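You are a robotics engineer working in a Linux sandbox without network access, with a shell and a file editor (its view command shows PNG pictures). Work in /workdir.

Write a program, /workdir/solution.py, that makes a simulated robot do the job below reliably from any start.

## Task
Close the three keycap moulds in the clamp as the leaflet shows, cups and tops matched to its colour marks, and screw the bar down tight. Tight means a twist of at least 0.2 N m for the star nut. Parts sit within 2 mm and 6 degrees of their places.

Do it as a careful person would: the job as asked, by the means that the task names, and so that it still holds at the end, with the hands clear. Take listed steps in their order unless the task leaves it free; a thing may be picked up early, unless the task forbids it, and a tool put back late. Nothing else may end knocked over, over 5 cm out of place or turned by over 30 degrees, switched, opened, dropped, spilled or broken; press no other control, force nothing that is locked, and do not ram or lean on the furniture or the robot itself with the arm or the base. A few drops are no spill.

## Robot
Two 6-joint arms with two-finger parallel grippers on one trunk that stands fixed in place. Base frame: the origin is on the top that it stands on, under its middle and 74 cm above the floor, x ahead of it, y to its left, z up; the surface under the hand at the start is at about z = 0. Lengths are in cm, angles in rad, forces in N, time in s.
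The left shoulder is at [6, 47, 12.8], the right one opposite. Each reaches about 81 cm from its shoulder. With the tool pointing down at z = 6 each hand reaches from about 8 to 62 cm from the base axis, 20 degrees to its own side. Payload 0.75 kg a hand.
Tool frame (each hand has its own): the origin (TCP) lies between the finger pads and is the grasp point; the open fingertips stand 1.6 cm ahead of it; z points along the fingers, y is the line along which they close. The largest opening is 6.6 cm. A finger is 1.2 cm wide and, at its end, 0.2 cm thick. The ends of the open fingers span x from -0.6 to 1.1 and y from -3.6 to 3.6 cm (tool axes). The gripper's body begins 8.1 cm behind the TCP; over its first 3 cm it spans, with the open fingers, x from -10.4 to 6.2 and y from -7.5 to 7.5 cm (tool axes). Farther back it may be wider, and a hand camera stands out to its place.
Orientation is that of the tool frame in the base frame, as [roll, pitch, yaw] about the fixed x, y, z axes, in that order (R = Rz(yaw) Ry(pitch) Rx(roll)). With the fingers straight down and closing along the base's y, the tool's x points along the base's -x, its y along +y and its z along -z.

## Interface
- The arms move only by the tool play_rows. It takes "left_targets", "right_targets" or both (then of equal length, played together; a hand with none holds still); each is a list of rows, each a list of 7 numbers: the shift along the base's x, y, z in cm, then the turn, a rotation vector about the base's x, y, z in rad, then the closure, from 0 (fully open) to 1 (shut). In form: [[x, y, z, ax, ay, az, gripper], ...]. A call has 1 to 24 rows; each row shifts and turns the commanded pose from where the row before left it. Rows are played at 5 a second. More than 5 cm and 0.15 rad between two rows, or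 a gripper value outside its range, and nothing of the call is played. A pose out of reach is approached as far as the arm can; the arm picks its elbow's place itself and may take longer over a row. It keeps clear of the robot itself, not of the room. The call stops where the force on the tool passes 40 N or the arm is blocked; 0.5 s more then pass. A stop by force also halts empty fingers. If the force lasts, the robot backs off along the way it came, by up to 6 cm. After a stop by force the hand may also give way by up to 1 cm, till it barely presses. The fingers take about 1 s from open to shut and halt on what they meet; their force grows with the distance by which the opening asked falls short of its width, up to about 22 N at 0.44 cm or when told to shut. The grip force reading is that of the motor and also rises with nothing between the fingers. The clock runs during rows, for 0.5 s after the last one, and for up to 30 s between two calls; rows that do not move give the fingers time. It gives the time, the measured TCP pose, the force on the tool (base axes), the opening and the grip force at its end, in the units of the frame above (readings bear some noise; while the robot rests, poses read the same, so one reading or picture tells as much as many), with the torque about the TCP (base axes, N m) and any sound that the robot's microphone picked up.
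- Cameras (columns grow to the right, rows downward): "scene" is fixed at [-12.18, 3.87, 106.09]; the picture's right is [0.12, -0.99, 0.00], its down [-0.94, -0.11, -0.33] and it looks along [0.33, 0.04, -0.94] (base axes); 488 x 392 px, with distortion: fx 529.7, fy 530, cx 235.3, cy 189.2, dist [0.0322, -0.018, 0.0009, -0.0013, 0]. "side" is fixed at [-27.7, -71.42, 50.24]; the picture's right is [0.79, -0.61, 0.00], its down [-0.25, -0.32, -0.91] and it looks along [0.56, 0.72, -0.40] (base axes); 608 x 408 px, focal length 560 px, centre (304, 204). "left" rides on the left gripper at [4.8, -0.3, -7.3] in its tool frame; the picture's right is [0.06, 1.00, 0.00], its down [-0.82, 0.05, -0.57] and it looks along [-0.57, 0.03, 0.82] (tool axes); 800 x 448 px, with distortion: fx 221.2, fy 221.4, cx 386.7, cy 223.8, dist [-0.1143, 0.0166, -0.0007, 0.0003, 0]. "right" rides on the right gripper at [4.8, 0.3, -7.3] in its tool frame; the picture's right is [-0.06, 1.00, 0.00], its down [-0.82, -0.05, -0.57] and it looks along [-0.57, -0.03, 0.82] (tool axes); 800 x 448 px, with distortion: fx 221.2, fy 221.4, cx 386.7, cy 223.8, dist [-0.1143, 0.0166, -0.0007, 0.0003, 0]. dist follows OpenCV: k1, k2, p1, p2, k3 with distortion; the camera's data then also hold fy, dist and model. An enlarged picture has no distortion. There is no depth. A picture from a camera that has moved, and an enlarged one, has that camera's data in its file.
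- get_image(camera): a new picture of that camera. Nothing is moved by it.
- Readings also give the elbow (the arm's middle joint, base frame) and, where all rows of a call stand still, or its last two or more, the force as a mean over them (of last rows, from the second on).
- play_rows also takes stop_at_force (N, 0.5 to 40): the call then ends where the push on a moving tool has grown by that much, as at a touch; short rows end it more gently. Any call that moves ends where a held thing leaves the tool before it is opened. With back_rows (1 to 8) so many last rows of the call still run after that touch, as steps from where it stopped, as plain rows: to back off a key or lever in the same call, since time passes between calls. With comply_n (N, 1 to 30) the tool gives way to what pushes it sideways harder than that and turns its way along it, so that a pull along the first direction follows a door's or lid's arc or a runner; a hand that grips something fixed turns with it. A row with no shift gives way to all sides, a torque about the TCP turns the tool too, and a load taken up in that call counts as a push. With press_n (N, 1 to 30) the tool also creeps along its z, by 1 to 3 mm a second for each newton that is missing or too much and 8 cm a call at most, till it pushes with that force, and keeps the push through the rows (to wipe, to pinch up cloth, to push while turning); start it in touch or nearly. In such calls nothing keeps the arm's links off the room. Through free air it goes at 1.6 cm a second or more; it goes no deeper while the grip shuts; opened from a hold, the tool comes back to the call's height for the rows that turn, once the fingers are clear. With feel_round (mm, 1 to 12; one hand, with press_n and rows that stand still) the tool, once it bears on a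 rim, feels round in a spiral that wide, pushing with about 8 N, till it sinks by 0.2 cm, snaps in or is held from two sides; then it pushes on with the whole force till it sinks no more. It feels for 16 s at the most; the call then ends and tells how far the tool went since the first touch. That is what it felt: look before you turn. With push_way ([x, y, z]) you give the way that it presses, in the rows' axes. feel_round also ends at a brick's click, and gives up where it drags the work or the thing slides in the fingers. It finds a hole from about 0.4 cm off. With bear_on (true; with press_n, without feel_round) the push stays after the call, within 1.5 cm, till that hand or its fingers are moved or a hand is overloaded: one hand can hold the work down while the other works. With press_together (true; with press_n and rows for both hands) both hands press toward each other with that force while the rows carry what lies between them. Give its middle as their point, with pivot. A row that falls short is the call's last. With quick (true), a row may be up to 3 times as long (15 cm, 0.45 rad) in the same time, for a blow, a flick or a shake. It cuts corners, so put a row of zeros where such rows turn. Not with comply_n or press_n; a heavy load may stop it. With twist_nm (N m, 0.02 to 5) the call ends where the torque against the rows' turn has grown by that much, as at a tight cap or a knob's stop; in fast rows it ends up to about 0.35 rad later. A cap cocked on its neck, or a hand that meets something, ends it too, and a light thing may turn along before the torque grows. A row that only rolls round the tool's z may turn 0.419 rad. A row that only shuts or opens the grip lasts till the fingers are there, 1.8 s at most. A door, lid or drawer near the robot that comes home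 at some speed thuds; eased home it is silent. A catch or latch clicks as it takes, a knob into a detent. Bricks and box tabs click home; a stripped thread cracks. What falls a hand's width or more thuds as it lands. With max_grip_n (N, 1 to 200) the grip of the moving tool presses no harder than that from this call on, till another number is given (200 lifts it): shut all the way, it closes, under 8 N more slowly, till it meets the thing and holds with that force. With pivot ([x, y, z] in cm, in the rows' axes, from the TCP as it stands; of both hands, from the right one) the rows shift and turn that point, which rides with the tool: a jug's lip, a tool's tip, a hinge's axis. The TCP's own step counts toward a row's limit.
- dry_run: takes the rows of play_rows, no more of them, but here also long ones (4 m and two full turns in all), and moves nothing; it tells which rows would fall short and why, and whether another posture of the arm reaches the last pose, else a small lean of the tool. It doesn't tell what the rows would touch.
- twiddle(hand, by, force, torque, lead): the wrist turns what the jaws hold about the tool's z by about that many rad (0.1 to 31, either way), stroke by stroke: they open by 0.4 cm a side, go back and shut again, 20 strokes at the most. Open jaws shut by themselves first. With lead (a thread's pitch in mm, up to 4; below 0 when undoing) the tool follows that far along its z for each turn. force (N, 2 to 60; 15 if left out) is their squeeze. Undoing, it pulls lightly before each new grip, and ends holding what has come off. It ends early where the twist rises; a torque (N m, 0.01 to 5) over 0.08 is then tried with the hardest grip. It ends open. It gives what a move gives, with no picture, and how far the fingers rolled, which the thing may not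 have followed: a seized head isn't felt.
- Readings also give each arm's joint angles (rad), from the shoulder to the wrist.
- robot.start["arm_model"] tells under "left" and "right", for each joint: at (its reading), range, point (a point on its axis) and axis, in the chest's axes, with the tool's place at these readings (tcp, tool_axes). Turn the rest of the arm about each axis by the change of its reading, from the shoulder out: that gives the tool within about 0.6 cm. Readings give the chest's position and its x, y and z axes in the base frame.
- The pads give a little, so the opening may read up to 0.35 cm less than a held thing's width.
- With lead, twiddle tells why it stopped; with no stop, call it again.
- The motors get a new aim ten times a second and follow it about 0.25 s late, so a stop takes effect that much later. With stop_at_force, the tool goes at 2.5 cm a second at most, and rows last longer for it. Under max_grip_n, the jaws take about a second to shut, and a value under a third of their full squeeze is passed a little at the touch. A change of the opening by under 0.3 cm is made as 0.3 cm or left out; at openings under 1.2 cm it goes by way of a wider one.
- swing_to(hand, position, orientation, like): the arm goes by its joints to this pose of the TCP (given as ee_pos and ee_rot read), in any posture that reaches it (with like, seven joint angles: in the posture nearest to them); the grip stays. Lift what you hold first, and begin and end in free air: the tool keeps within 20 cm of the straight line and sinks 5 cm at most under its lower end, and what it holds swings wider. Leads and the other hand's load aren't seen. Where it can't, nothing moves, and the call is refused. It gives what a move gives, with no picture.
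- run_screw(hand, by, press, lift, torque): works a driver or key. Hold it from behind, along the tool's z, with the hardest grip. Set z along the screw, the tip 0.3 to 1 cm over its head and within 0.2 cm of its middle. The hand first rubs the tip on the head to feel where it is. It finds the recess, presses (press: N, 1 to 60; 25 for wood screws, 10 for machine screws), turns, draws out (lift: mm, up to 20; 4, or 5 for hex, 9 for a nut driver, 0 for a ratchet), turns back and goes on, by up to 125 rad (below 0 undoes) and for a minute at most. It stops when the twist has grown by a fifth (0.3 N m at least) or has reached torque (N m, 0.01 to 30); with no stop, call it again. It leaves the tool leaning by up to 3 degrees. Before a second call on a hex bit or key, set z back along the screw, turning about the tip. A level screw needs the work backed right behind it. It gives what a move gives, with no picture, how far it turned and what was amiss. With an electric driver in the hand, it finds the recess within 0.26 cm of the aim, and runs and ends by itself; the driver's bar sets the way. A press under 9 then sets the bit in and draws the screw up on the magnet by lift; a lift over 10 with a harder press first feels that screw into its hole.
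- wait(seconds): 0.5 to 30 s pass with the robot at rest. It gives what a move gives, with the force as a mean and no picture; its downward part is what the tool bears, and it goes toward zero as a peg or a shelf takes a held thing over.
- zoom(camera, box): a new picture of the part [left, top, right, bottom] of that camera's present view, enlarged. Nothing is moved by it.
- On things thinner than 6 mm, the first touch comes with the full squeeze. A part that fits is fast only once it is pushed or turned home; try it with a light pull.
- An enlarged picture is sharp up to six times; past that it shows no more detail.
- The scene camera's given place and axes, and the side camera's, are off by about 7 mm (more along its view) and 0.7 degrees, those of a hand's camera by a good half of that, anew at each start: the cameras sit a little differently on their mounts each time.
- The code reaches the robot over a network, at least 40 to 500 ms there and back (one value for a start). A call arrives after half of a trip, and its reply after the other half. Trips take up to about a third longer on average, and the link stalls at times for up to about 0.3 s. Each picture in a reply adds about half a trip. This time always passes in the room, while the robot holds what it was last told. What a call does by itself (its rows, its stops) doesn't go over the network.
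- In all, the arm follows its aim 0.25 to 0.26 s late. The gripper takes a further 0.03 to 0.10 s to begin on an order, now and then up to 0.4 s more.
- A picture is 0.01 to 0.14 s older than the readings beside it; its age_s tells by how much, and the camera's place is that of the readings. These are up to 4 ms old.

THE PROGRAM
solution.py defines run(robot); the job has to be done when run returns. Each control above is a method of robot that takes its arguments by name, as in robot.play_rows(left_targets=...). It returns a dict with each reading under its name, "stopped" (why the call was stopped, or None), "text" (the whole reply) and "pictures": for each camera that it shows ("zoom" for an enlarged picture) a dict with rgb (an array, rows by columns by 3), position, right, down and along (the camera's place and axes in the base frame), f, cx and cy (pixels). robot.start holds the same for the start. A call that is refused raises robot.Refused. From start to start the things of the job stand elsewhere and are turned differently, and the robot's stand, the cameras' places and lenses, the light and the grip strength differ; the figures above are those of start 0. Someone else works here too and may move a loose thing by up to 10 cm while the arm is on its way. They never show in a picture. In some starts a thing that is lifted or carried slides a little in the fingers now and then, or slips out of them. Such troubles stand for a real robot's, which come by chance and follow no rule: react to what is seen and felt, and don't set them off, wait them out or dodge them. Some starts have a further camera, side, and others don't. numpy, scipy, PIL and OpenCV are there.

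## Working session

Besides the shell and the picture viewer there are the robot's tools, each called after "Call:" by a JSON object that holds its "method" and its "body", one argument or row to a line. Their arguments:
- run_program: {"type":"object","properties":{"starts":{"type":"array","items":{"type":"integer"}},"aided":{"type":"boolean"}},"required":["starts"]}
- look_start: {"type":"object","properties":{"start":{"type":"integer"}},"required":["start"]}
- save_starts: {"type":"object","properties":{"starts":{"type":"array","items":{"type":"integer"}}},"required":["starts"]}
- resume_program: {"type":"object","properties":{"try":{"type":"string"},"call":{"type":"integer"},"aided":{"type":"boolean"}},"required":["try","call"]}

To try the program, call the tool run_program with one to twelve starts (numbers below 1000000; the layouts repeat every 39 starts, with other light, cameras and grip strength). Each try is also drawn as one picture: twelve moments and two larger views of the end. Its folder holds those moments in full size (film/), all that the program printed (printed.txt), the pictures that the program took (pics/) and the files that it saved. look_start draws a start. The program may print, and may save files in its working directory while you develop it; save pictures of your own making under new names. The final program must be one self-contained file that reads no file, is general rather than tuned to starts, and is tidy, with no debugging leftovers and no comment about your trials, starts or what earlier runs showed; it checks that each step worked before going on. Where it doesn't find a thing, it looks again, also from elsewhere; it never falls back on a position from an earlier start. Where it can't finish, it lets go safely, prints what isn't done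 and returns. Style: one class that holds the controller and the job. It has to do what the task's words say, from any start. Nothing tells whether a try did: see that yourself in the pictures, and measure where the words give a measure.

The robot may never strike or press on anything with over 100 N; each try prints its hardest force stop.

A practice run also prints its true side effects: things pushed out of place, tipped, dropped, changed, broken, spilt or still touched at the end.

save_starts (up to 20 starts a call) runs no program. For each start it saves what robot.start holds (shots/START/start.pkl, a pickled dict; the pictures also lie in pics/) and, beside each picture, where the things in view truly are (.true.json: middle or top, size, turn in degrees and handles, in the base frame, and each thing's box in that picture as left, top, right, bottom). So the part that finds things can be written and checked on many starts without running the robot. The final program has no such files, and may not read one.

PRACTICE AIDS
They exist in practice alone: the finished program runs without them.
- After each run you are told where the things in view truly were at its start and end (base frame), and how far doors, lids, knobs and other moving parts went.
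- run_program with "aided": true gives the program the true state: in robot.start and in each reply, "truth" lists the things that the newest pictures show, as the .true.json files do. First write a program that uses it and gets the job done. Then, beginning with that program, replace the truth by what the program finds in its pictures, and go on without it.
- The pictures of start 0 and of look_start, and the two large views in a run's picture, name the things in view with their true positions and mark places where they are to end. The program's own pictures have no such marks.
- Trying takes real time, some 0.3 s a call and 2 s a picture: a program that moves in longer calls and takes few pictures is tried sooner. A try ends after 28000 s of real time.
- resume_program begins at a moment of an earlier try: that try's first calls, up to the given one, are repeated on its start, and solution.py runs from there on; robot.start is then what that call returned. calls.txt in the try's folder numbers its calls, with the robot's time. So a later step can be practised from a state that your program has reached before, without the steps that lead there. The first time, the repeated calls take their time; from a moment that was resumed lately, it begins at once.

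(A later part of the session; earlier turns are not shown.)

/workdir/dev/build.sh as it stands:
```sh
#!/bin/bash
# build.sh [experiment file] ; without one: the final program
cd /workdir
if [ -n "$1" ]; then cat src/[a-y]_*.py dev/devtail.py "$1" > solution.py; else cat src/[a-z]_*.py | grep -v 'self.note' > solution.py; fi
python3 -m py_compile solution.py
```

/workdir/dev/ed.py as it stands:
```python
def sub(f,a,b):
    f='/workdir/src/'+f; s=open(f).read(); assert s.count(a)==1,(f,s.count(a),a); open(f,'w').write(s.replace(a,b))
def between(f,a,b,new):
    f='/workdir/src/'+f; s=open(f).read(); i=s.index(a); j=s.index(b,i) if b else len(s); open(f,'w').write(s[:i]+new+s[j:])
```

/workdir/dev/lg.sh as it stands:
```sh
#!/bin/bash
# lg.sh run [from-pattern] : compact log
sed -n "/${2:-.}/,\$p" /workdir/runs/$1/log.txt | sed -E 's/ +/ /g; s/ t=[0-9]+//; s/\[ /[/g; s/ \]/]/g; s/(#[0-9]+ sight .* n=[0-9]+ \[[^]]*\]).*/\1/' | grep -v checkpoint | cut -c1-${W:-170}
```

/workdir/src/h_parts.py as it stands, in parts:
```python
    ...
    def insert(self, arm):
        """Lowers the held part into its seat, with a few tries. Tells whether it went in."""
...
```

View /tmp/a.png

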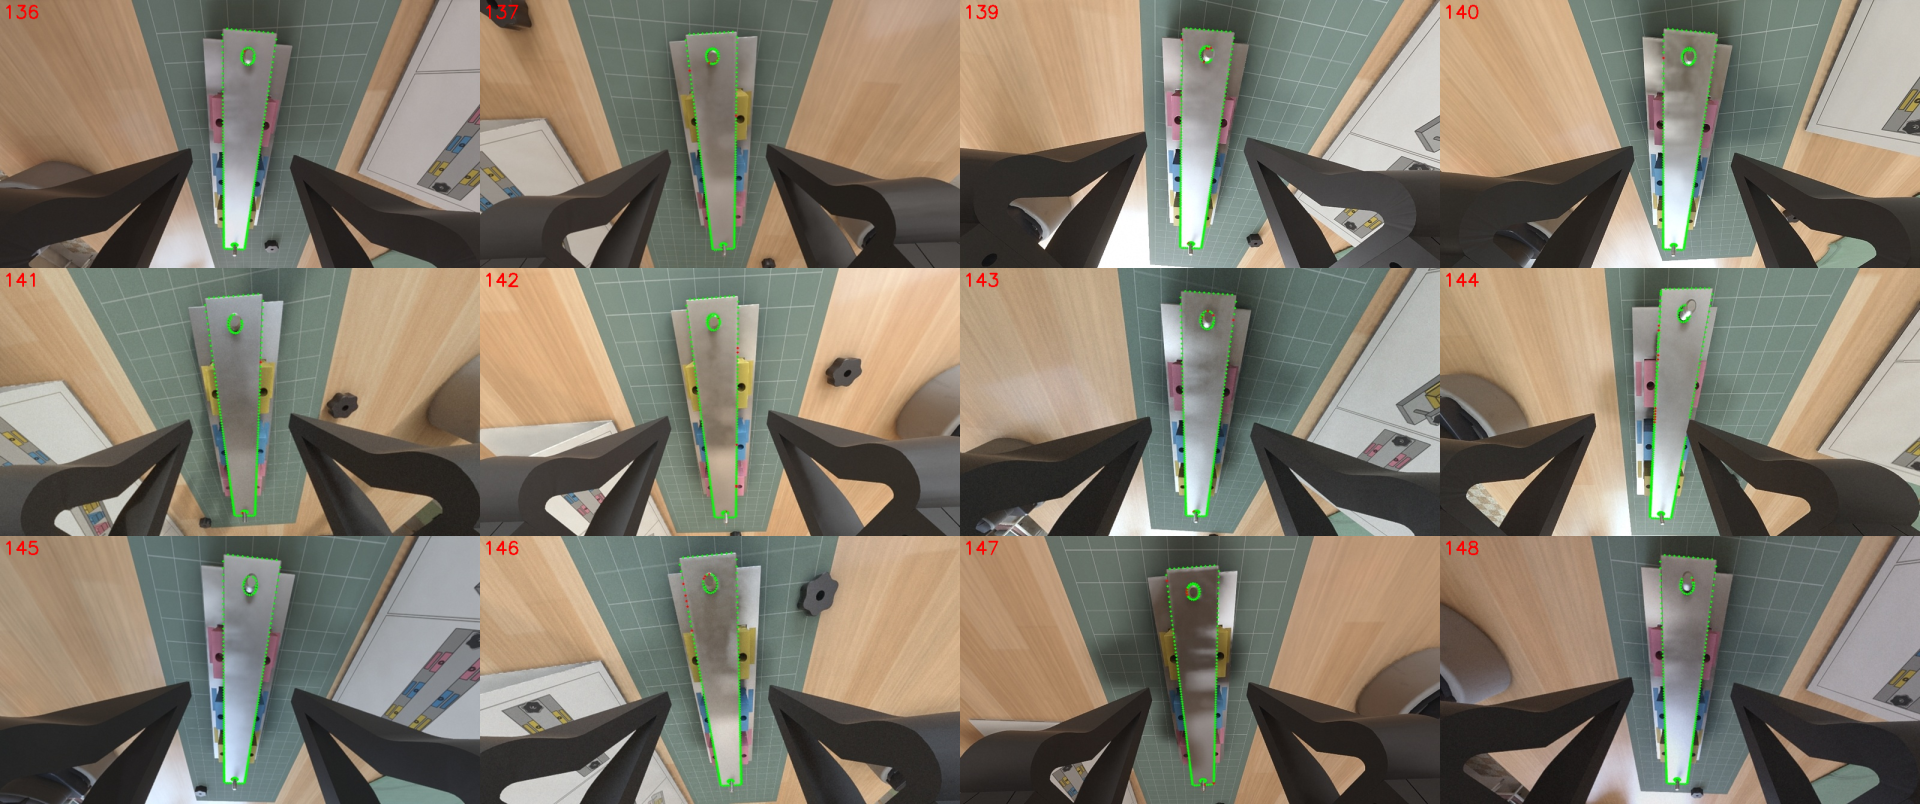

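```bash
cd /workdir; ls runs/076_start137/*.pkl | grep bar; for r in 059_start114 062_start98 076_start137; do grep -B3 "held thing left" runs/$r/log.txt | sed -E 's/ +/ /g' | cut -c1-170; done; for d in runs/076_start* runs/064_start*; do echo -n "$(basename $d | cut -c10-):"; W=100 dev/lg.sh $(basename $d) "PLAN bar" | grep -m1 "\] gap" | cut -d' ' -f4 | tr '\n' ' '; done; cat > solution.py <<'EOF'
def run(robot):
    for k in range(8):
        r = robot.play_rows(right_targets=[[0,0,0.5,0,0,0,1]]*2)
        t = robot.zoom(camera='right', box=[130, 40, 660, 337])['truth']
        print(r['time'], r['right_ee_pos'], r['right_finger_gap'], r['stopped'], [(*i['centre'],i['tilt']) for i in t if 'bar' in i['name']])
        if r['stopped']: break
EOF
```

```text
runs/076_start137/ck_bar658.pkl
runs/076_start137/ck_heldbar536.pkl
runs/076_start137/ck_heldbar571.pkl
runs/076_start137/ck_heldbar611.pkl
[574 t=920] #122 sight bar [30.65 10.39 -0.01 -0.09 -0.15 72.76] q=0.94 n=254 [0.25 0.22 0.52 0.59 1.42 0.1 ] [ 5.488 -0. 0.008] [0. 0.]
[583 t=932] at grip [ 0.3 1.1 0.2 -0.3 -0.4 -0.3] [ 3.4 -4.8 -3.8 -0.01 0. 0.01]
[584 t=934] gap 2.94 33.0
[585 t=936] stopped stopped in row 4 (left hand): the held thing left the tool; the commanded pose is now the measured one 0.0 [ 1.2 -2.5 -0.2 0.09 -0.02 0.05]
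--
[618 t=978] at grip [-0.5 0.3 0.3 -0.3 -0.2 0.2] [ 0.1 1.2 -3.8 -0.07 -0.03 0.06]
[619 t=979] gap 2.94 33.2
[623 t=981] #125 hold bar [30.53 10.79 2.64 0.64 -0.27 72.98] q=0.88 n=402 [0.07 0.07 0.17 0.14 0.26 0.03] [-0.3 0.4 0.1 0. 0.2 0.2]
[624 t=985] stopped stopped in row 5 (left hand): the held thing left the tool; the commanded pose is now the measured one 0.0 [ 3.8 -2.5 2.1 0.07 -0.01 0.02]
[526 t=726] gap 2.96 28.3
[530 t=727] #116 hold bar [33.56 -3.03 2.34 0.17 0.74 94.44] q=0.81 n=390 [0.06 0.07 0.13 0.09 0.27 0.03] [ 0.3 -0.4 0.5 0. -0.4 -0. ]
[530 t=727] checkpoint heldbar530
[531 t=731] stopped stopped in row 4 (right hand): the held thing left the tool; the commanded pose is now the measured one 0.0 [-0.2 -0.1 0.2 -0.03 0.04 0.02]
[532 t=731] gap 2.96 26.3
[536 t=733] #128 hold bar [33.77 -2.85 2.47 0.09 0.43 93.76] q=0.86 n=418 [0.06 0.07 0.21 0.13 0.28 0.03] [ 0.6 -0.7 0.3 -0. 0. 0. ]
[536 t=733] checkpoint heldbar536
[537 t=736] stopped stopped in row 4 (right hand): the held thing left the tool; the commanded pose is now the measured one 0.0 [-1.2 -2.1 -0.9 0. -0.06 -0.01]
--
[567 t=769] gap 2.96 26.2
[571 t=770] #131 hold bar [33.86 -3.27 2.48 -0.19 0.78 95.65] q=0.86 n=420 [0.06 0.07 0.2 0.12 0.27 0.03] [ 0.8 -0.2 -0. -0. 0.2 0.2]
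[571 t=770] checkpoint heldbar571
[572 t=774] stopped stopped in row 4 (right hand): the held thing left the tool; the commanded pose is now the measured one 0.0 [ 2.3 1.9 1.1 -0.05 -0.03 0.01]
136:28.3 137:26.3 139:29.6 140:32.5 141:29.4 142:25.7 143:33.1 144:25.0 145:32.4 146:19.7 147:33.0 148:33.5 108:26.8 109:32.5 110:21.0 111:23.0 112:21.3 113:22.9 117:29.0 118:32.9 119:33.0 120:33.3 121:32.9 122:33.4 
```

Call:
{"method": "resume_program", "body": {
  "try": "076_start137",
  "call": 536,
  "aided": true
}}

```text
start 137: the program ran to its end; ended at 736 s after 2 calls; force stops 0; side effects: none; picture: runs/077_start137/film.png
truly, at the start (base frame, cm): mould clamp middle [24.9, -8.1, 3.5], turned -84.0 degrees; mould cup middle [25.7, 19.9, 1.4], turned -163.0 degrees; mould cup middle [24.9, 9.5, 1.4], turned 53.0 degrees; mould cup middle [17.3, 8.5, 1.4], turned -11.0 degrees; stem core middle [10.8, -20.5, 1.2], turned 116.0 degrees; stem core middle [6.0, -12.6, 1.2], turned 125.0 degrees; stem core middle [34.2, -37.3, 1.2], turned 136.0 degrees; mould top middle [47.0, -27.3, 0.8], turned 5.0 degrees; mould top middle [13.4, -9.7, 0.8], turned -155.0 degrees; mould top middle [20.9, -30.0, 0.8], turned -62.0 degrees; pressure bar middle [34.1, -3.8, 0.5], turned -86.0 degrees; star nut middle [12.8, 16.9, 0.7], turned 136.0 degrees; star nut middle [42.0, -20.5, 0.7], turned 135.0 degrees; pad keycap middle [34.2, 44.9, 0.6], turned -93.0 degrees; pad keycap middle [34.2, 49.7, 0.6], turned -87.0 degrees; volume knob middle [34.2, 40.1, 0.8], turned -90.0 degrees
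truly, at the end (base frame, cm): mould clamp middle [24.9, -8.1, 3.5], turned -84.0 degrees; mould cup middle [24.9, -8.1, 2.2], turned -84.0 degrees; mould cup middle [25.5, -14.1, 2.2], turned 96.0 degrees; mould cup middle [24.2, -2.2, 2.2], turned -83.0 degrees; stem core middle [24.9, -8.2, 3.1], turned -174.0 degrees; stem core middle [24.2, -2.2, 3.1], turned -83.0 degrees; stem core middle [25.5, -14.1, 3.1], turned -173.0 degrees; mould top middle [25.5, -14.1, 3.8], turned 96.0 degrees; mould top middle [24.2, -2.2, 3.8], turned -83.0 degrees; mould top middle [24.9, -8.1, 3.8], turned -84.0 degrees; pressure bar middle [34.3, -4.0, 0.5], turned -82.0 degrees; star nut middle [12.8, 16.9, 0.7], turned 136.0 degrees; star nut middle [42.0, -20.5, 0.7], turned 135.0 degrees; mould leaflet middle [51.1, 9.9, 13.3], turned -85.0 degrees; pad switch middle [24.6, 54.5, 0.8], turned -89.0 degrees; pad switch middle [19.8, 54.5, 0.8], turned -96.0 degrees
735.9 [34.16, -7.11, 5.87] 0.0 stopped in row 2 (right hand): the held thing left the tool; the commanded pose is now the measured one [(34.3, -4.0, 0.5, 0)]
```

```bash
cd /workdir; cp final_v2.py solution.py
```

```text
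(no output)
```

```bash
cd /workdir; dev/build.sh; cp solution.py final_v3.py; diff final_v2.py final_v3.py; sed -n 1,40p solution.py; grep -n -i -E "note\b|checkpoint|pickle|open\(|truth|debug|TODO|start [0-9]|trial" solution.py; awk 'length>122' solution.py | wc -l; python3 -m pyflakes solution.py 2>&1 | head; cp final_v2.py solution.py
```

```text
1448,1449c1448,1450
<         """Lowers the held part; a cup that lands on its pocket's rim is felt into it. Tells whether it went in."""
<         sort, height = arm.load.sort, self.lower(arm, goal)
---
>         """Lowers the held part, without squashing a cup under it. Tells whether it went in."""
>         sort = arm.load.sort
>         height = self.lower(arm, goal, 0.3 if arm.load.bearer is self.clamp else 0.02)
"""Closes three keycap moulds in their clamp and screws the pressure bar down.

Lengths are in cm, angles in rad. Poses are 4 x 4 matrices. Every part is known by its shape,
which is laid onto the edges in the cameras' pictures.
"""
from functools import lru_cache
from itertools import combinations, permutations, product
from types import SimpleNamespace as Record

import cv2
import numpy as np
from scipy.spatial import ConvexHull
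from scipy.spatial.transform import Rotation


# ---------------------------------------------------------------- poses

def pose(position=(0, 0, 0), rotation=None):
    matrix = np.eye(4)
    matrix[:3, 3] = position
    if rotation is not None:
        matrix[:3, :3] = rotation
    return matrix


def turn(vector):
    return Rotation.from_rotvec(vector).as_matrix()


def turn_of(matrix):
    return Rotation.from_matrix(matrix[:3, :3]).as_rotvec()


def upright(x=0.0, y=0.0, z=0.0, yaw=0.0):
    cos, sin = np.cos(yaw), np.sin(yaw)
    return np.array([[cos, -sin, 0, x], [sin, cos, 0, y], [0, 0, 1, z], [0, 0, 0, 1]])


def inverse(matrix):
    back = matrix[:3, :3].T
515:    trials = [(place, *edges_in(view, form, place)) for place in places]
516:    trials = [(place, carry(place, points.mean(axis=0)), pixels, normals)
517:              for place, points, pixels, normals in trials if len(points) >= least]
518:    if not trials:
520:    scale = view.f / project(view, trials[0][1])[1]
523:    pixels = np.vstack([trial[2] for trial in trials])
529:    for place, middle, pixels, normals in trials:
0
python3.13: No module named pyflakes
```

```bash
cd /workdir; cat src/f_survey.py src/g_plan.py src/i_nuts.py src/z_run.py | grep -v self.note
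```

```text
    def level(self, arm, view, place):
        """Takes the error of the readings from a thing that stands on the table. Gives the thing's true pose."""
        tool = self.tool(arm, view.read)
        relative = inverse(tool) @ place
        correction = np.r_[0, 0, 0, np.cross(place[:3, 2], (0, 0, 1))]
        correction[2] = -(advanced(tool, correction) @ relative)[2, 3]
        arm.error += self.arm_axes(arm).T @ correction
        place = self.tool(arm, view.read) @ relative
        return upright(*place[:3, 3], yaw_of(place))

    def put(self, thing, place):
        """Notes a new place of a thing, and of what sits on it."""
        for part in self.parts:
            if part.seated and part.bearer is thing:
                self.put(part, place @ inverse(thing.place) @ part.place)
        thing.place, thing.lost = place, False

    def shift_scene(self, shift):
        """Shifts all that lies round the clamp, to keep it in the frame of the hand that last saw the clamp."""
        self.scene_shift += shift
        for part in self.lying([self.clamp, *(part for part in self.parts if part.seated)]):
            part.place = pose(shift) @ part.place
        if self.leaflet is not None:
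            self.leaflet = pose(shift) @ self.leaflet

    def stacked(self):
        return [part for part in (*self.cups, *self.tops, self.bar) if part.seated]

    @staticmethod
    def stack(parts):
        """The shape of the clamp with these parts seated on it."""
        return stack_of(tuple((part.sort.name, part.x + part.bearer.x, part.sort.seat + part.bearer.sort.seat)
                              for part in parts))

    def sight(self, arm, thing, view, reach, span=0.0, trust=LEVEL):
        """Finds a thing on the table, up to reach cm and span rad from where it was. Tells whether it is there."""
        sideways = (0, 1, -1, 2, -2) if thing is self.bar and reach > 1 else [0]
        places = [place @ upright(y=y) for y in sideways for place in turned_copies(thing.sort, thing.place, span)]

        def together_with(parts):
            form = self.stack(parts) if parts else thing.sort.form
            return search(self.screen(arm, view, thing, parts), form, places, reach, trust)

        found = together_with(self.stacked() if thing is self.clamp else [])
        if found.quality < 0.65 and thing is self.clamp and self.bar.seated:
            found = best_of([found, together_with([*self.cups, *self.tops])])
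        least = 0.52 if thing is self.clamp and self.bar.seated else 0.6
        if found.quality < least or found.count < 60 or tilt_of(found.place) > 0.15:
            return False
        if thing is not self.clamp and not self.looks_like(thing, view, found.place):
            return False
        place = self.level(arm, view, found.place)
        if thing is self.clamp and not all(part.seated for part in self.parts):
            self.shift_scene((place - thing.place)[:3, 3] * [1, 1, 0])
        self.put(thing, place)
        return True

    # ------------------------------------------------------------ searching

    def scene_view(self, area, detail=13):
        """The scene camera's picture of an area of the table, enlarged piece by piece."""
        whole = view_of(self.scene)
        whole.camera[:3, 3] += self.scene_shift
        grid = [(x, y, 0) for x in np.linspace(*area[:2], 15) for y in np.linspace(*area[2:], 27)]
        pixels, depth = project(whole, grid)
        size = np.array(whole.rgb.shape[1::-1], float)
        pixels = np.clip(pixels, 0, size)
        piece = size * min(whole.f / np.median(depth) / detail, 1)
        first = np.minimum(pixels.min(axis=0), size - piece)
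        last = np.maximum(pixels.max(axis=0) - piece, first)
        counts = np.ceil((last - first) / (piece - 4)).astype(int) + 1
        pictures = []
        for corner in product(*(np.linspace(a, b, n) for a, b, n in zip(first, last, counts))):
            if ((pixels >= corner) & (pixels <= corner + piece)).all(axis=1).any():
                box = [*map(float, corner), *map(float, corner + piece)]
                pictures.append(self.robot.zoom(camera='scene', box=box)['pictures']['zoom'])
        view = view_of(stitched(pictures))
        view.camera[:3, 3] += self.scene_shift
        return view

    def looks_like(self, part, view, place):
        """Whether what has the part's outline also has its colour and, if that is the bar, a hole."""
        tint = colour_of(view, part.sort, place)[1:]
        nearest = min(length(tint - other.tint) for other in self.parts if other.sort is part.sort)
        return length(tint - part.tint) <= min(nearest, 0.4) and (part is not self.bar or shows_hole(view, place))

    def could_be(self, part, view, place, doubts):
        """Whether what was found looks like the part and stands free, where it was missed so many times at most."""
        name, eye, brightness = part.sort.name, view.camera[:3, 3], colour_of(view, part.sort, place)[0]
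        if sum(length(place[:3, 3] - self.scene_shift - spot) < 2.5 for spot in self.blanks[name]) > doubts:
            return False
        for other in self.lying([part]):
            centre = carry(inverse(other.place), place[:3, 3])
            if distance_to(other.sort.form.solids[0], np.array([[*centre[:2], 0.4]]))[0] < 0.8:
                return False
        if self.leaflet is not None and hidden_by(LEAFLET_BODY @ inverse(self.leaflet), eye, place[None, :3, 3]):
            return False
        if name == 'top' and fit([view], SHAPES['cup'], place, 0.5, LEVEL).quality > 0.72:
            return False
        if name == 'core' and brightness < 4.8 or name == 'nut' and brightness > 5.0:
            return False
        return self.looks_like(part, view, place)

    def lose(self, part, why):
        """Notes that a part is not to be had where it was thought to be, and breaks off the step."""
        self.blanks[part.sort.name].append(part.place[:3, 3] - self.scene_shift)
        part.lost = True
        raise RuntimeError(why)

    def discover_clamp(self, view, area):
        guesses = [] if self.clamp.place is None else [self.clamp.place]
        for found in found_in(view, self.clamp.sort, self.stack(self.stacked()), area, guesses)[:1]:
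            yaw = yaw_of(found.place)
            if self.clamp.place is not None:
                yaw = yaw_of(self.clamp.place) + wrap(yaw - yaw_of(self.clamp.place), np.pi)
            else:
                for cup, top in zip(self.cups, self.tops):
                    patch = list(product((cup.x - 0.6, cup.x + 0.6), (-1, 0, 1), [0.8]))
                    cup.tint = top.tint = colour_at(view, carry(found.place, patch))[1:]
            self.put(self.clamp, upright(*found.place[:2, 3], 0, yaw))

    def discover(self, view, area, doubts):
        """Takes from the view the places of the things that are missing."""
        if self.clamp.lost:
            self.discover_clamp(view, area)
        for sort in SORTS.values():
            missing = [part for part in self.parts if part.sort is sort and part.lost and not self.clamp.lost]
            for found in found_in(view, sort, sort.form, area) if missing else []:
                for part in missing:
                    if part.lost and self.could_be(part, view, found.place, doubts):
                        self.put(part, upright(*found.place[:2, 3], 0, yaw_of(found.place)))

    def survey(self):
        for arm in self.arms:
            self.park(arm)
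        view = self.scene_view(TABLE)
        leaflet = leaflet_in(view)
        if leaflet is not None:
            self.leaflet = upright(*leaflet[:2, 3], 0, yaw_of(leaflet))
        self.discover(view, TABLE, 0)

    def look_out(self, arm, point, yaw):
        """Takes the hand to where its camera sees a point of the table. Tells whether there is such a place."""
        points, back = self.obstacles(), unit(arm.shoulder[:2] - point[:2])
        for distance, height in product(range(3, 22, 3), (18, 24)):
            tool = upright(*point[:2] + distance * back, height, yaw) @ DOWN
            if self.strain(arm, tool, WIDEST, points, 0) < 1.5:
                self.make_way(arm)
                self.travel(arm, tool)
                return True
        return False

    def find(self, thing):
        """Looks for a missing thing: with the scene camera, then from place to place with the hands' cameras."""
        if thing.lost:
            self.survey()
        spots = [np.array(spot, float) for spot in product((10, 26, 42), (-36, -12, 12, 36))]
        if thing.place is not None:
            spots = sorted([thing.place[:2, 3], *spots], key=lambda spot: length(spot - thing.place[:2, 3]))
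        for x, y in spots:
            arm = self.arms[int(y < 0)]
            if thing.lost and self.look_out(arm, np.array([x, y]), heading(arm.shoulder, (x, y))):
                area = (x - 13, x + 13, y - 15, y + 15)
                self.discover(self.look(arm, list(product(area[:2], area[2:], [0]))), area, 1)
        if thing.lost:
            self.blanks[thing.sort.name].clear()
            self.survey()
        if thing.lost:
            raise LookupError(f'a {thing.sort.name} is nowhere to be seen')

    def anchor(self, arm):
        """Lays the arm's frame and the scene camera's together, by the clamp, which both see."""
        self.find(self.clamp)
        before = self.clamp.place
        outward = heading(arm.shoulder, before[:2, 3])
        if not self.look_out(arm, before[:2, 3], outward + 0.5 * wrap(yaw_of(before) + np.pi / 2 - outward, np.pi)):
            return
        for reach in (3.5, 8):
            view = self.look(arm, self.surroundings(self.clamp, reach + 0.5))
            if self.sight(arm, self.clamp, view, reach, 0.2):
                break
        else:
            self.clamp.lost = True
            raise RuntimeError('the clamp is not where it was')
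        arm.error[5] -= wrap(yaw_of(self.clamp.place) - yaw_of(before))
        self.clamp.place = upright(*self.clamp.place[:3, 3], yaw_of(before))
        self.sight(arm, self.clamp, view, 1.0)

    # ------------------------------------------------------------ choosing a hand and a grip

    def strain(self, arm, tool, opening, points, hover=6.0):
        """What speaks against this pose of a hand and the way down to it; infinite where it cannot be taken."""
        far = max(stretch(arm.shoulder, raised(tool, height)) for height in (0, hover))
        if far > 59.3 or abs(roll(arm.shoulder, tool)) > ROLL_LIMIT:
            return np.inf
        fingers, body = self.room(arm, tool, finger_solids(opening), points)
        body = min(body, self.room(arm, raised(tool, hover), finger_solids(opening), points)[1])
        if fingers < 0.1 or body < 0.5:
            return np.inf
        missed = sum(length(difference(tool, other) * [1, 1, 1, 10, 10, 10]) < 1.8 for other in arm.missed)
        return (max(far - 55, 0) ** 2 * 0.3 + 3 * max(1.0 - fingers, 0) ** 2 + max(3 - body, 0) ** 2
                + 0.1 * abs(roll(arm.shoulder, tool)) + 4 * missed)

    def grips(self, arm, part, place, points, any_way=False):
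        """The ways in which an arm can take a part that lies at a place, the best first."""
        sort, options = part.sort, []
        turns = np.arange(0, 2 * np.pi - 0.01, sort.period)
        quarters = range(len(sort.widths)) if any_way else [0]
        for angle, quarter, lean in product(turns, quarters, LEANS if any_way else [0]):
            grip = grip_on(sort, quarter, lean)
            grip.tool = upright(yaw=angle) @ grip.tool
            strain, grip.opening = min((self.strain(arm, place @ grip.tool, opening, points) + extra, opening)
                                       for extra, opening in ((0, grip.opening), (0.7, grip.width + 0.8)))
            grip.cost = strain + (15 if part is self.bar and lean < 0 else 5) * abs(lean)
            options.append(grip)
        return sorted((grip for grip in options if grip.cost < np.inf), key=lambda grip: grip.cost)

    def seat_of(self, part):
        return part.bearer.place @ upright(x=part.x, z=part.sort.seat)

    def seating(self, arm, part):
        """The cost and the pose of the better way for an arm to hold a part at its seat."""
        points = self.obstacles([self.clamp, *(other for other in self.parts if other.seated or other is part)])
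        tools = [self.seat_of(part) @ upright(yaw=angle) @ grip_on(part.sort).tool for angle in (0, np.pi)]
        return min(((self.strain(arm, tool, WIDEST, points, part.sort.entry + 2), tool) for tool in tools),
                   key=lambda option: option[0])

    def direct_plan(self, part):
        points, best = self.obstacles([part]), Record(cost=np.inf)
        for arm in self.arms:
            cost, tool = self.seating(arm, part)
            for grip in self.grips(arm, part, part.place, points)[:1] if cost < best.cost else []:
                if cost + grip.cost < best.cost:
                    best = Record(cost=cost + grip.cost, arm=arm, grip=grip, tool=tool, spot=None)
        return best

    def free_spots(self, arm, part, points):
        """Free places on the table that an arm reaches, with their costs, the best first."""
        low, solid, spots = points[points[:, 2] < 8] * [1, 1, 0] + [0, 0, 0.3], part.sort.form.solids[0], []
        for x, y, yaw in product(range(10, 42, 2), range(-30, 31, 2), np.arange(0, part.sort.period - 0.01, np.pi / 6)):
            far, spot = stretch(arm.shoulder, upright(x, y, 6) @ DOWN), upright(x, y, 0, yaw)
            if far < 57.5:
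                near = low[abs(low[:, :2] - (x, y)).max(axis=1) < 17]
                free = distance_to(solid, carry(inverse(spot), near)).min(initial=9)
                if free > 1.2:
                    spots.append((max(3.5 - free, 0) ** 2 + 0.3 * max(far - 55, 0) ** 2
                                  + 0.03 * length(spot[:2, 3] - part.place[:2, 3]), spot))
        return sorted(spots, key=lambda option: option[0])

    def relay_plan(self, part):
        """A way to lay the part where it can be taken to its seat."""
        points, best = self.obstacles([part]), Record(cost=np.inf)
        seats = [self.seating(arm, part)[0] for arm in self.arms]
        taker = self.arms[int(np.argmin(seats))]
        takes = [(arm, self.grips(arm, part, part.place, points, any_way=True)[:6]) for arm in self.arms]
        for cost, spot in self.free_spots(taker, part, points):
            if cost + min((grips[0].cost for _, grips in takes if grips), default=np.inf) >= best.cost - 0.5:
                break
            for (arm, grips), angle in product(takes, np.arange(0, 2 * np.pi - 0.01, part.sort.period)):
                for grip in grips:
                    tool = spot @ upright(yaw=angle) @ grip.tool
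                    if cost + grip.cost < best.cost and stretch(arm.shoulder, tool) < 59:
                        total = cost + grip.cost + self.strain(arm, tool, grip.opening, points, 3)
                        if total < best.cost:
                            total += min((each.cost for each in self.grips(taker, part, spot, points)), default=np.inf)
                        if total < best.cost:
                            best = Record(cost=total, arm=arm, grip=grip, tool=tool, spot=spot)
        best.cost += min(seats)
        return best

    def plan(self, part):
        direct = self.direct_plan(part)
        if direct.cost < 6:
            return direct
        relay = self.relay_plan(part)
        return relay if relay.cost + 3 < direct.cost else direct

    def share_out(self, parts):
        """Gives each of several like parts the seat that it is most easily brought to."""
        places = [part.place for part in parts]

        def total(order):
            for part, place in zip(parts, order):
                part.place = place
            return sum(min(self.direct_plan(part).cost, 20) for part in parts)

        total(min(permutations(places), key=total))

    # ------------------------------------------------------------ screwing the nuts down

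    def on_nut(self, arm, nut, angle):
        """The pose of the tool on a nut, rolled so far out of the plane of its arm."""
        centre = nut.place[:3, 3] + (0, 0, 0.15)
        return upright(*centre, heading(arm.shoulder, centre) + angle) @ grip_on(nut.sort).tool

    def rolled(self, arm):
        return roll(arm.shoulder, self.tool(arm))

    def strokes_for(self, nut):
        """The arm that best turns a nut, and the rolls between which it has room to."""
        points, options = self.obstacles([self.clamp, *self.parts]), []
        rolls = np.linspace(-2.6, 2.6, 27)
        for arm in self.arms:
            strains = [self.strain(arm, self.on_nut(arm, nut, angle), WIDEST, points, 3) for angle in rolls]
            options += [(max(strains[low:high + 1]) + 20 / (rolls[high] - rolls[low]), arm.name, rolls[high], rolls[low])
                        for low, high in combinations(range(len(rolls)), 2) if high - low > 3]
        cost, name, start, end = min(options)
        if cost == np.inf:
            raise LookupError('neither hand has room to turn a nut')
        return self.arms[name == 'right'], start, end

    def spin(self, arm, angle, pace, **options):
        """Rolls the tool about its own axis; a positive angle screws down."""
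        count = int(abs(angle) / pace) + 1
        return self.play(arm, [np.r_[0, 0, 0, arm.axis * angle / count]] * count, **options)

    def sight_nut(self, arm, nut, reach=0.8):
        """Measures where the clamp has got to, and how a nut stands on its stud."""
        view = self.look_at_seat(arm, nut, self.surroundings(nut, reach))
        if not (reach < 1 and self.sight(arm, self.clamp, view, reach, 0.04, NEAR)
                or self.sight(arm, self.clamp, view, 2.5, 0.2)):
            self.clamp.lost = True
            raise RuntimeError('the clamp is not where it was')
        places = turned_copies(nut.sort, nut.place, 1)
        found = search(self.screen(arm, view, nut), nut.sort.form, places, 0.5, ON_STUD)
        if found.quality < 0.55:
            raise RuntimeError('a nut cannot be made out on its stud')
        nut.place = upright(*found.place[:3, 3], yaw_of(found.place))

    def go_to_nut(self, nut):
        """Brings an open hand over a nut. Gives the arm and the rolls between which its strokes go."""
        self.find(self.clamp)
        arm, start, end = self.strokes_for(nut)
        self.make_way(arm)
        self.travel(arm, raised(self.on_nut(arm, nut, start), 3))
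        self.command_anew(arm)
        self.set_gap(arm, WIDEST)
        self.sight_nut(arm, nut, 2.0)
        self.steer(arm, raised(self.on_nut(arm, nut, start), 1.3), 0.3, 0.3, 0.02, tries=2)
        self.sight_nut(arm, nut)
        return arm, start, end

    def take_nut(self, arm, nut, off_axis):
        goal = self.on_nut(arm, nut, self.rolled(arm)) @ pose((-off_axis, 0, 0))
        if not self.steer(arm, goal, 0.07, 0.12, 0.012):
            self.steer(arm, goal, 0.14, 0.16, 0.02)
        self.set_gap(arm, 0)
        if not 2.3 < self.gap(arm) < 3.1:
            raise RuntimeError('the fingers have missed a nut')

    def run_down(self, nut):
        """Spins a nut, held on the tool's axis, till it is just above the bar. A cocked nut is turned back."""
        arm, start, end = self.go_to_nut(nut)
        for _ in range(int(45 / (start - end))):
            if nut.place[2, 3] < NUT_DOWN:
                break
            self.take_nut(arm, nut, 0)
            stopped = self.spin(arm, self.rolled(arm) - end, 0.4, twist_nm=0.25)
            if stopped and nut.place[2, 3] > NUT_DOWN + 0.2:
                self.spin(arm, self.rolled(arm) - start, 0.14)
            self.set_gap(arm, 5.5)
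            if stopped:
                break
            self.spin(arm, self.rolled(arm) - start, 0.4)
            self.sight_nut(arm, nut)
        self.rise(arm, 4)

    def turn_firmly(self, arm, nut, step):
        """Turns the hand by a step about the stud. Gives how far the nut went on its thread, and the twist."""
        before = yaw_of(nut.place) - yaw_of(self.clamp.place)
        x, y = map(float, nut.place[:2, 3] - self.tool(arm)[:2, 3])
        self.spin(arm, step, 0.14, pivot=[x, y, 0.0])
        twist = self.reading[f'{arm.name}_ft_torque'][2]
        self.sight_nut(arm, nut)
        gain = before - yaw_of(nut.place) + yaw_of(self.clamp.place)
        return wrap(gain - step / 2, nut.sort.period) + step / 2, twist

    def tighten_one(self):
        """Gives the higher of the loose nuts a stroke, held in the middle of the pads, till the fingers slide on it.

        A nut is driven home with a push on it, and then tried without. It is tight once it has stood fast against
        the whole twist, with neither nut turning since.
        """
        nut = max((nut for nut in self.nuts if not nut.tight), key=lambda nut: (not nut.home, nut.place[2, 3]))
        arm, _, end = self.go_to_nut(nut)
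        self.take_nut(arm, nut, PAD_MIDDLE)
        lowest = self.on_nut(arm, nut, 0)[2, 3] - 0.25
        pushed = gained = slipped = twist = withstood = 0.0
        while slipped < 0.26 and self.rolled(arm) > end + 0.2:
            while not nut.home and pushed < 2.5 and self.push_on(arm) < 6 and self.tool(arm)[2, 3] > lowest:
                self.play(arm, [np.r_[0, 0, -0.3, 0, 0, 0]])
                pushed += 0.3
            step = 0.1 if nut.home else 0.16 if twist > 0.22 else 0.36
            gain, twist = self.turn_firmly(arm, nut, step)
            gained, slipped = gained + gain, slipped + step - gain
            withstood = max(withstood, twist) if gain < step / 2 else 0.0
            nut.home &= gained < 0.3
        self.play(arm, [np.r_[0, 0, pushed, 0, 0, 0]])
        self.set_gap(arm, 5.5)
        self.rise(arm, 4)
        if gained > 0.1:
            nut.home = withstood > 0 and not nut.home
            for each in self.nuts:
                each.tight = False
        else:
            nut.home = nut.tight = withstood > TIGHT + WRIST_FRICTION and nut.place[2, 3] < NUT_DOWN


def run(robot):
    MouldCloser(robot).run()
```

```bash
cd /workdir; grep -n -E "\btrials?\b" src/*.py | cut -d: -f1 | uniq -c; grep -c -E "\boutlines?\b" src/c_pictures.py; grep -n -E "\bguess(es)?\b" src/c_pictures.py; sed -i -E 's/\btrials\b/guesses/g; s/\btrial\b/guess/g' src/c_pictures.py; python3 - <<'EOF'
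import sys; sys.path.insert(0,'dev')
from ed import sub
sub('h_parts.py','''        """Lowers the held part, without squashing a cup under it. Tells whether it went in."""
''','''        """Lowers the held part, without squashing a cup under it. Tells whether it went in.

        A cup that lands on its pocket's rim is felt into it.
        """
''')
EOF
dev/build.sh; cp solution.py final_v3.py; diff final_v2.py final_v3.py
```

```text
      7 src/c_pictures.py
0
515,518c515,518
<     trials = [(place, *edges_in(view, form, place)) for place in places]
<     trials = [(place, carry(place, points.mean(axis=0)), pixels, normals)
<               for place, points, pixels, normals in trials if len(points) >= least]
<     if not trials:
---
>     guesses = [(place, *edges_in(view, form, place)) for place in places]
>     guesses = [(place, carry(place, points.mean(axis=0)), pixels, normals)
>               for place, points, pixels, normals in guesses if len(points) >= least]
>     if not guesses:
520c520
<     scale = view.f / project(view, trials[0][1])[1]
---
>     scale = view.f / project(view, guesses[0][1])[1]
523c523
<     pixels = np.vstack([trial[2] for trial in trials])
---
>     pixels = np.vstack([guess[2] for guess in guesses])
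529c529
<     for place, middle, pixels, normals in trials:
---
>     for place, middle, pixels, normals in guesses:
1448,1449c1448,1453
<         """Lowers the held part; a cup that lands on its pocket's rim is felt into it. Tells whether it went in."""
<         sort, height = arm.load.sort, self.lower(arm, goal)
---
>         """Lowers the held part, without squashing a cup under it. Tells whether it went in.
> 
>         A cup that lands on its pocket's rim is felt into it.
>         """
>         sort = arm.load.sort
>         height = self.lower(arm, goal, 0.3 if arm.load.bearer is self.clamp else 0.02)
```

```bash
cd /workdir; sed -i 's/^              for place, points, pixels, normals in guesses/               for place, points, pixels, normals in guesses/' src/c_pictures.py; dev/build.sh; cp solution.py final_v3.py; sed -n 512,532p solution.py; wc -l solution.py
```

```text
def sweep(view, form, places, reach, detail=12.0, keep=3, least=20):
    """Tries each of the poses, shifted at its height by up to reach cm; gives the best few."""
    guesses = [(place, *edges_in(view, form, place)) for place in places]
    guesses = [(place, carry(place, points.mean(axis=0)), pixels, normals)
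               for place, points, pixels, normals in guesses if len(points) >= least]
    if not guesses:
        return []
    scale = view.f / project(view, guesses[0][1])[1]
    shrink = min(1.0, detail / scale)
    span = int(reach * scale * shrink) + 1
    pixels = np.vstack([guess[2] for guess in guesses])
    low = np.maximum(pixels.min(axis=0) - (span + 4) / shrink, 0).astype(int)
    high = (pixels.max(axis=0) + (span + 4) / shrink).astype(int)
    maps = [np.pad(each, span) for each in edge_maps(view.tone[low[1]:high[1], low[0]:high[0]], shrink)]
    limit = np.array(maps[0].shape[::-1]) - 2 * span - 1
    results, eye = [], view.camera[:3, 3]
    for place, middle, pixels, normals in guesses:
        cells = np.clip(np.rint((pixels - low + 0.5) * shrink - 0.5), 0, limit).astype(int)
        bins = np.rint(np.arctan2(normals[:, 1], normals[:, 0]) * 12 / np.pi).astype(int) % 12
        marks = np.unique(np.c_[cells, bins], axis=0)
1712 solution.py
```

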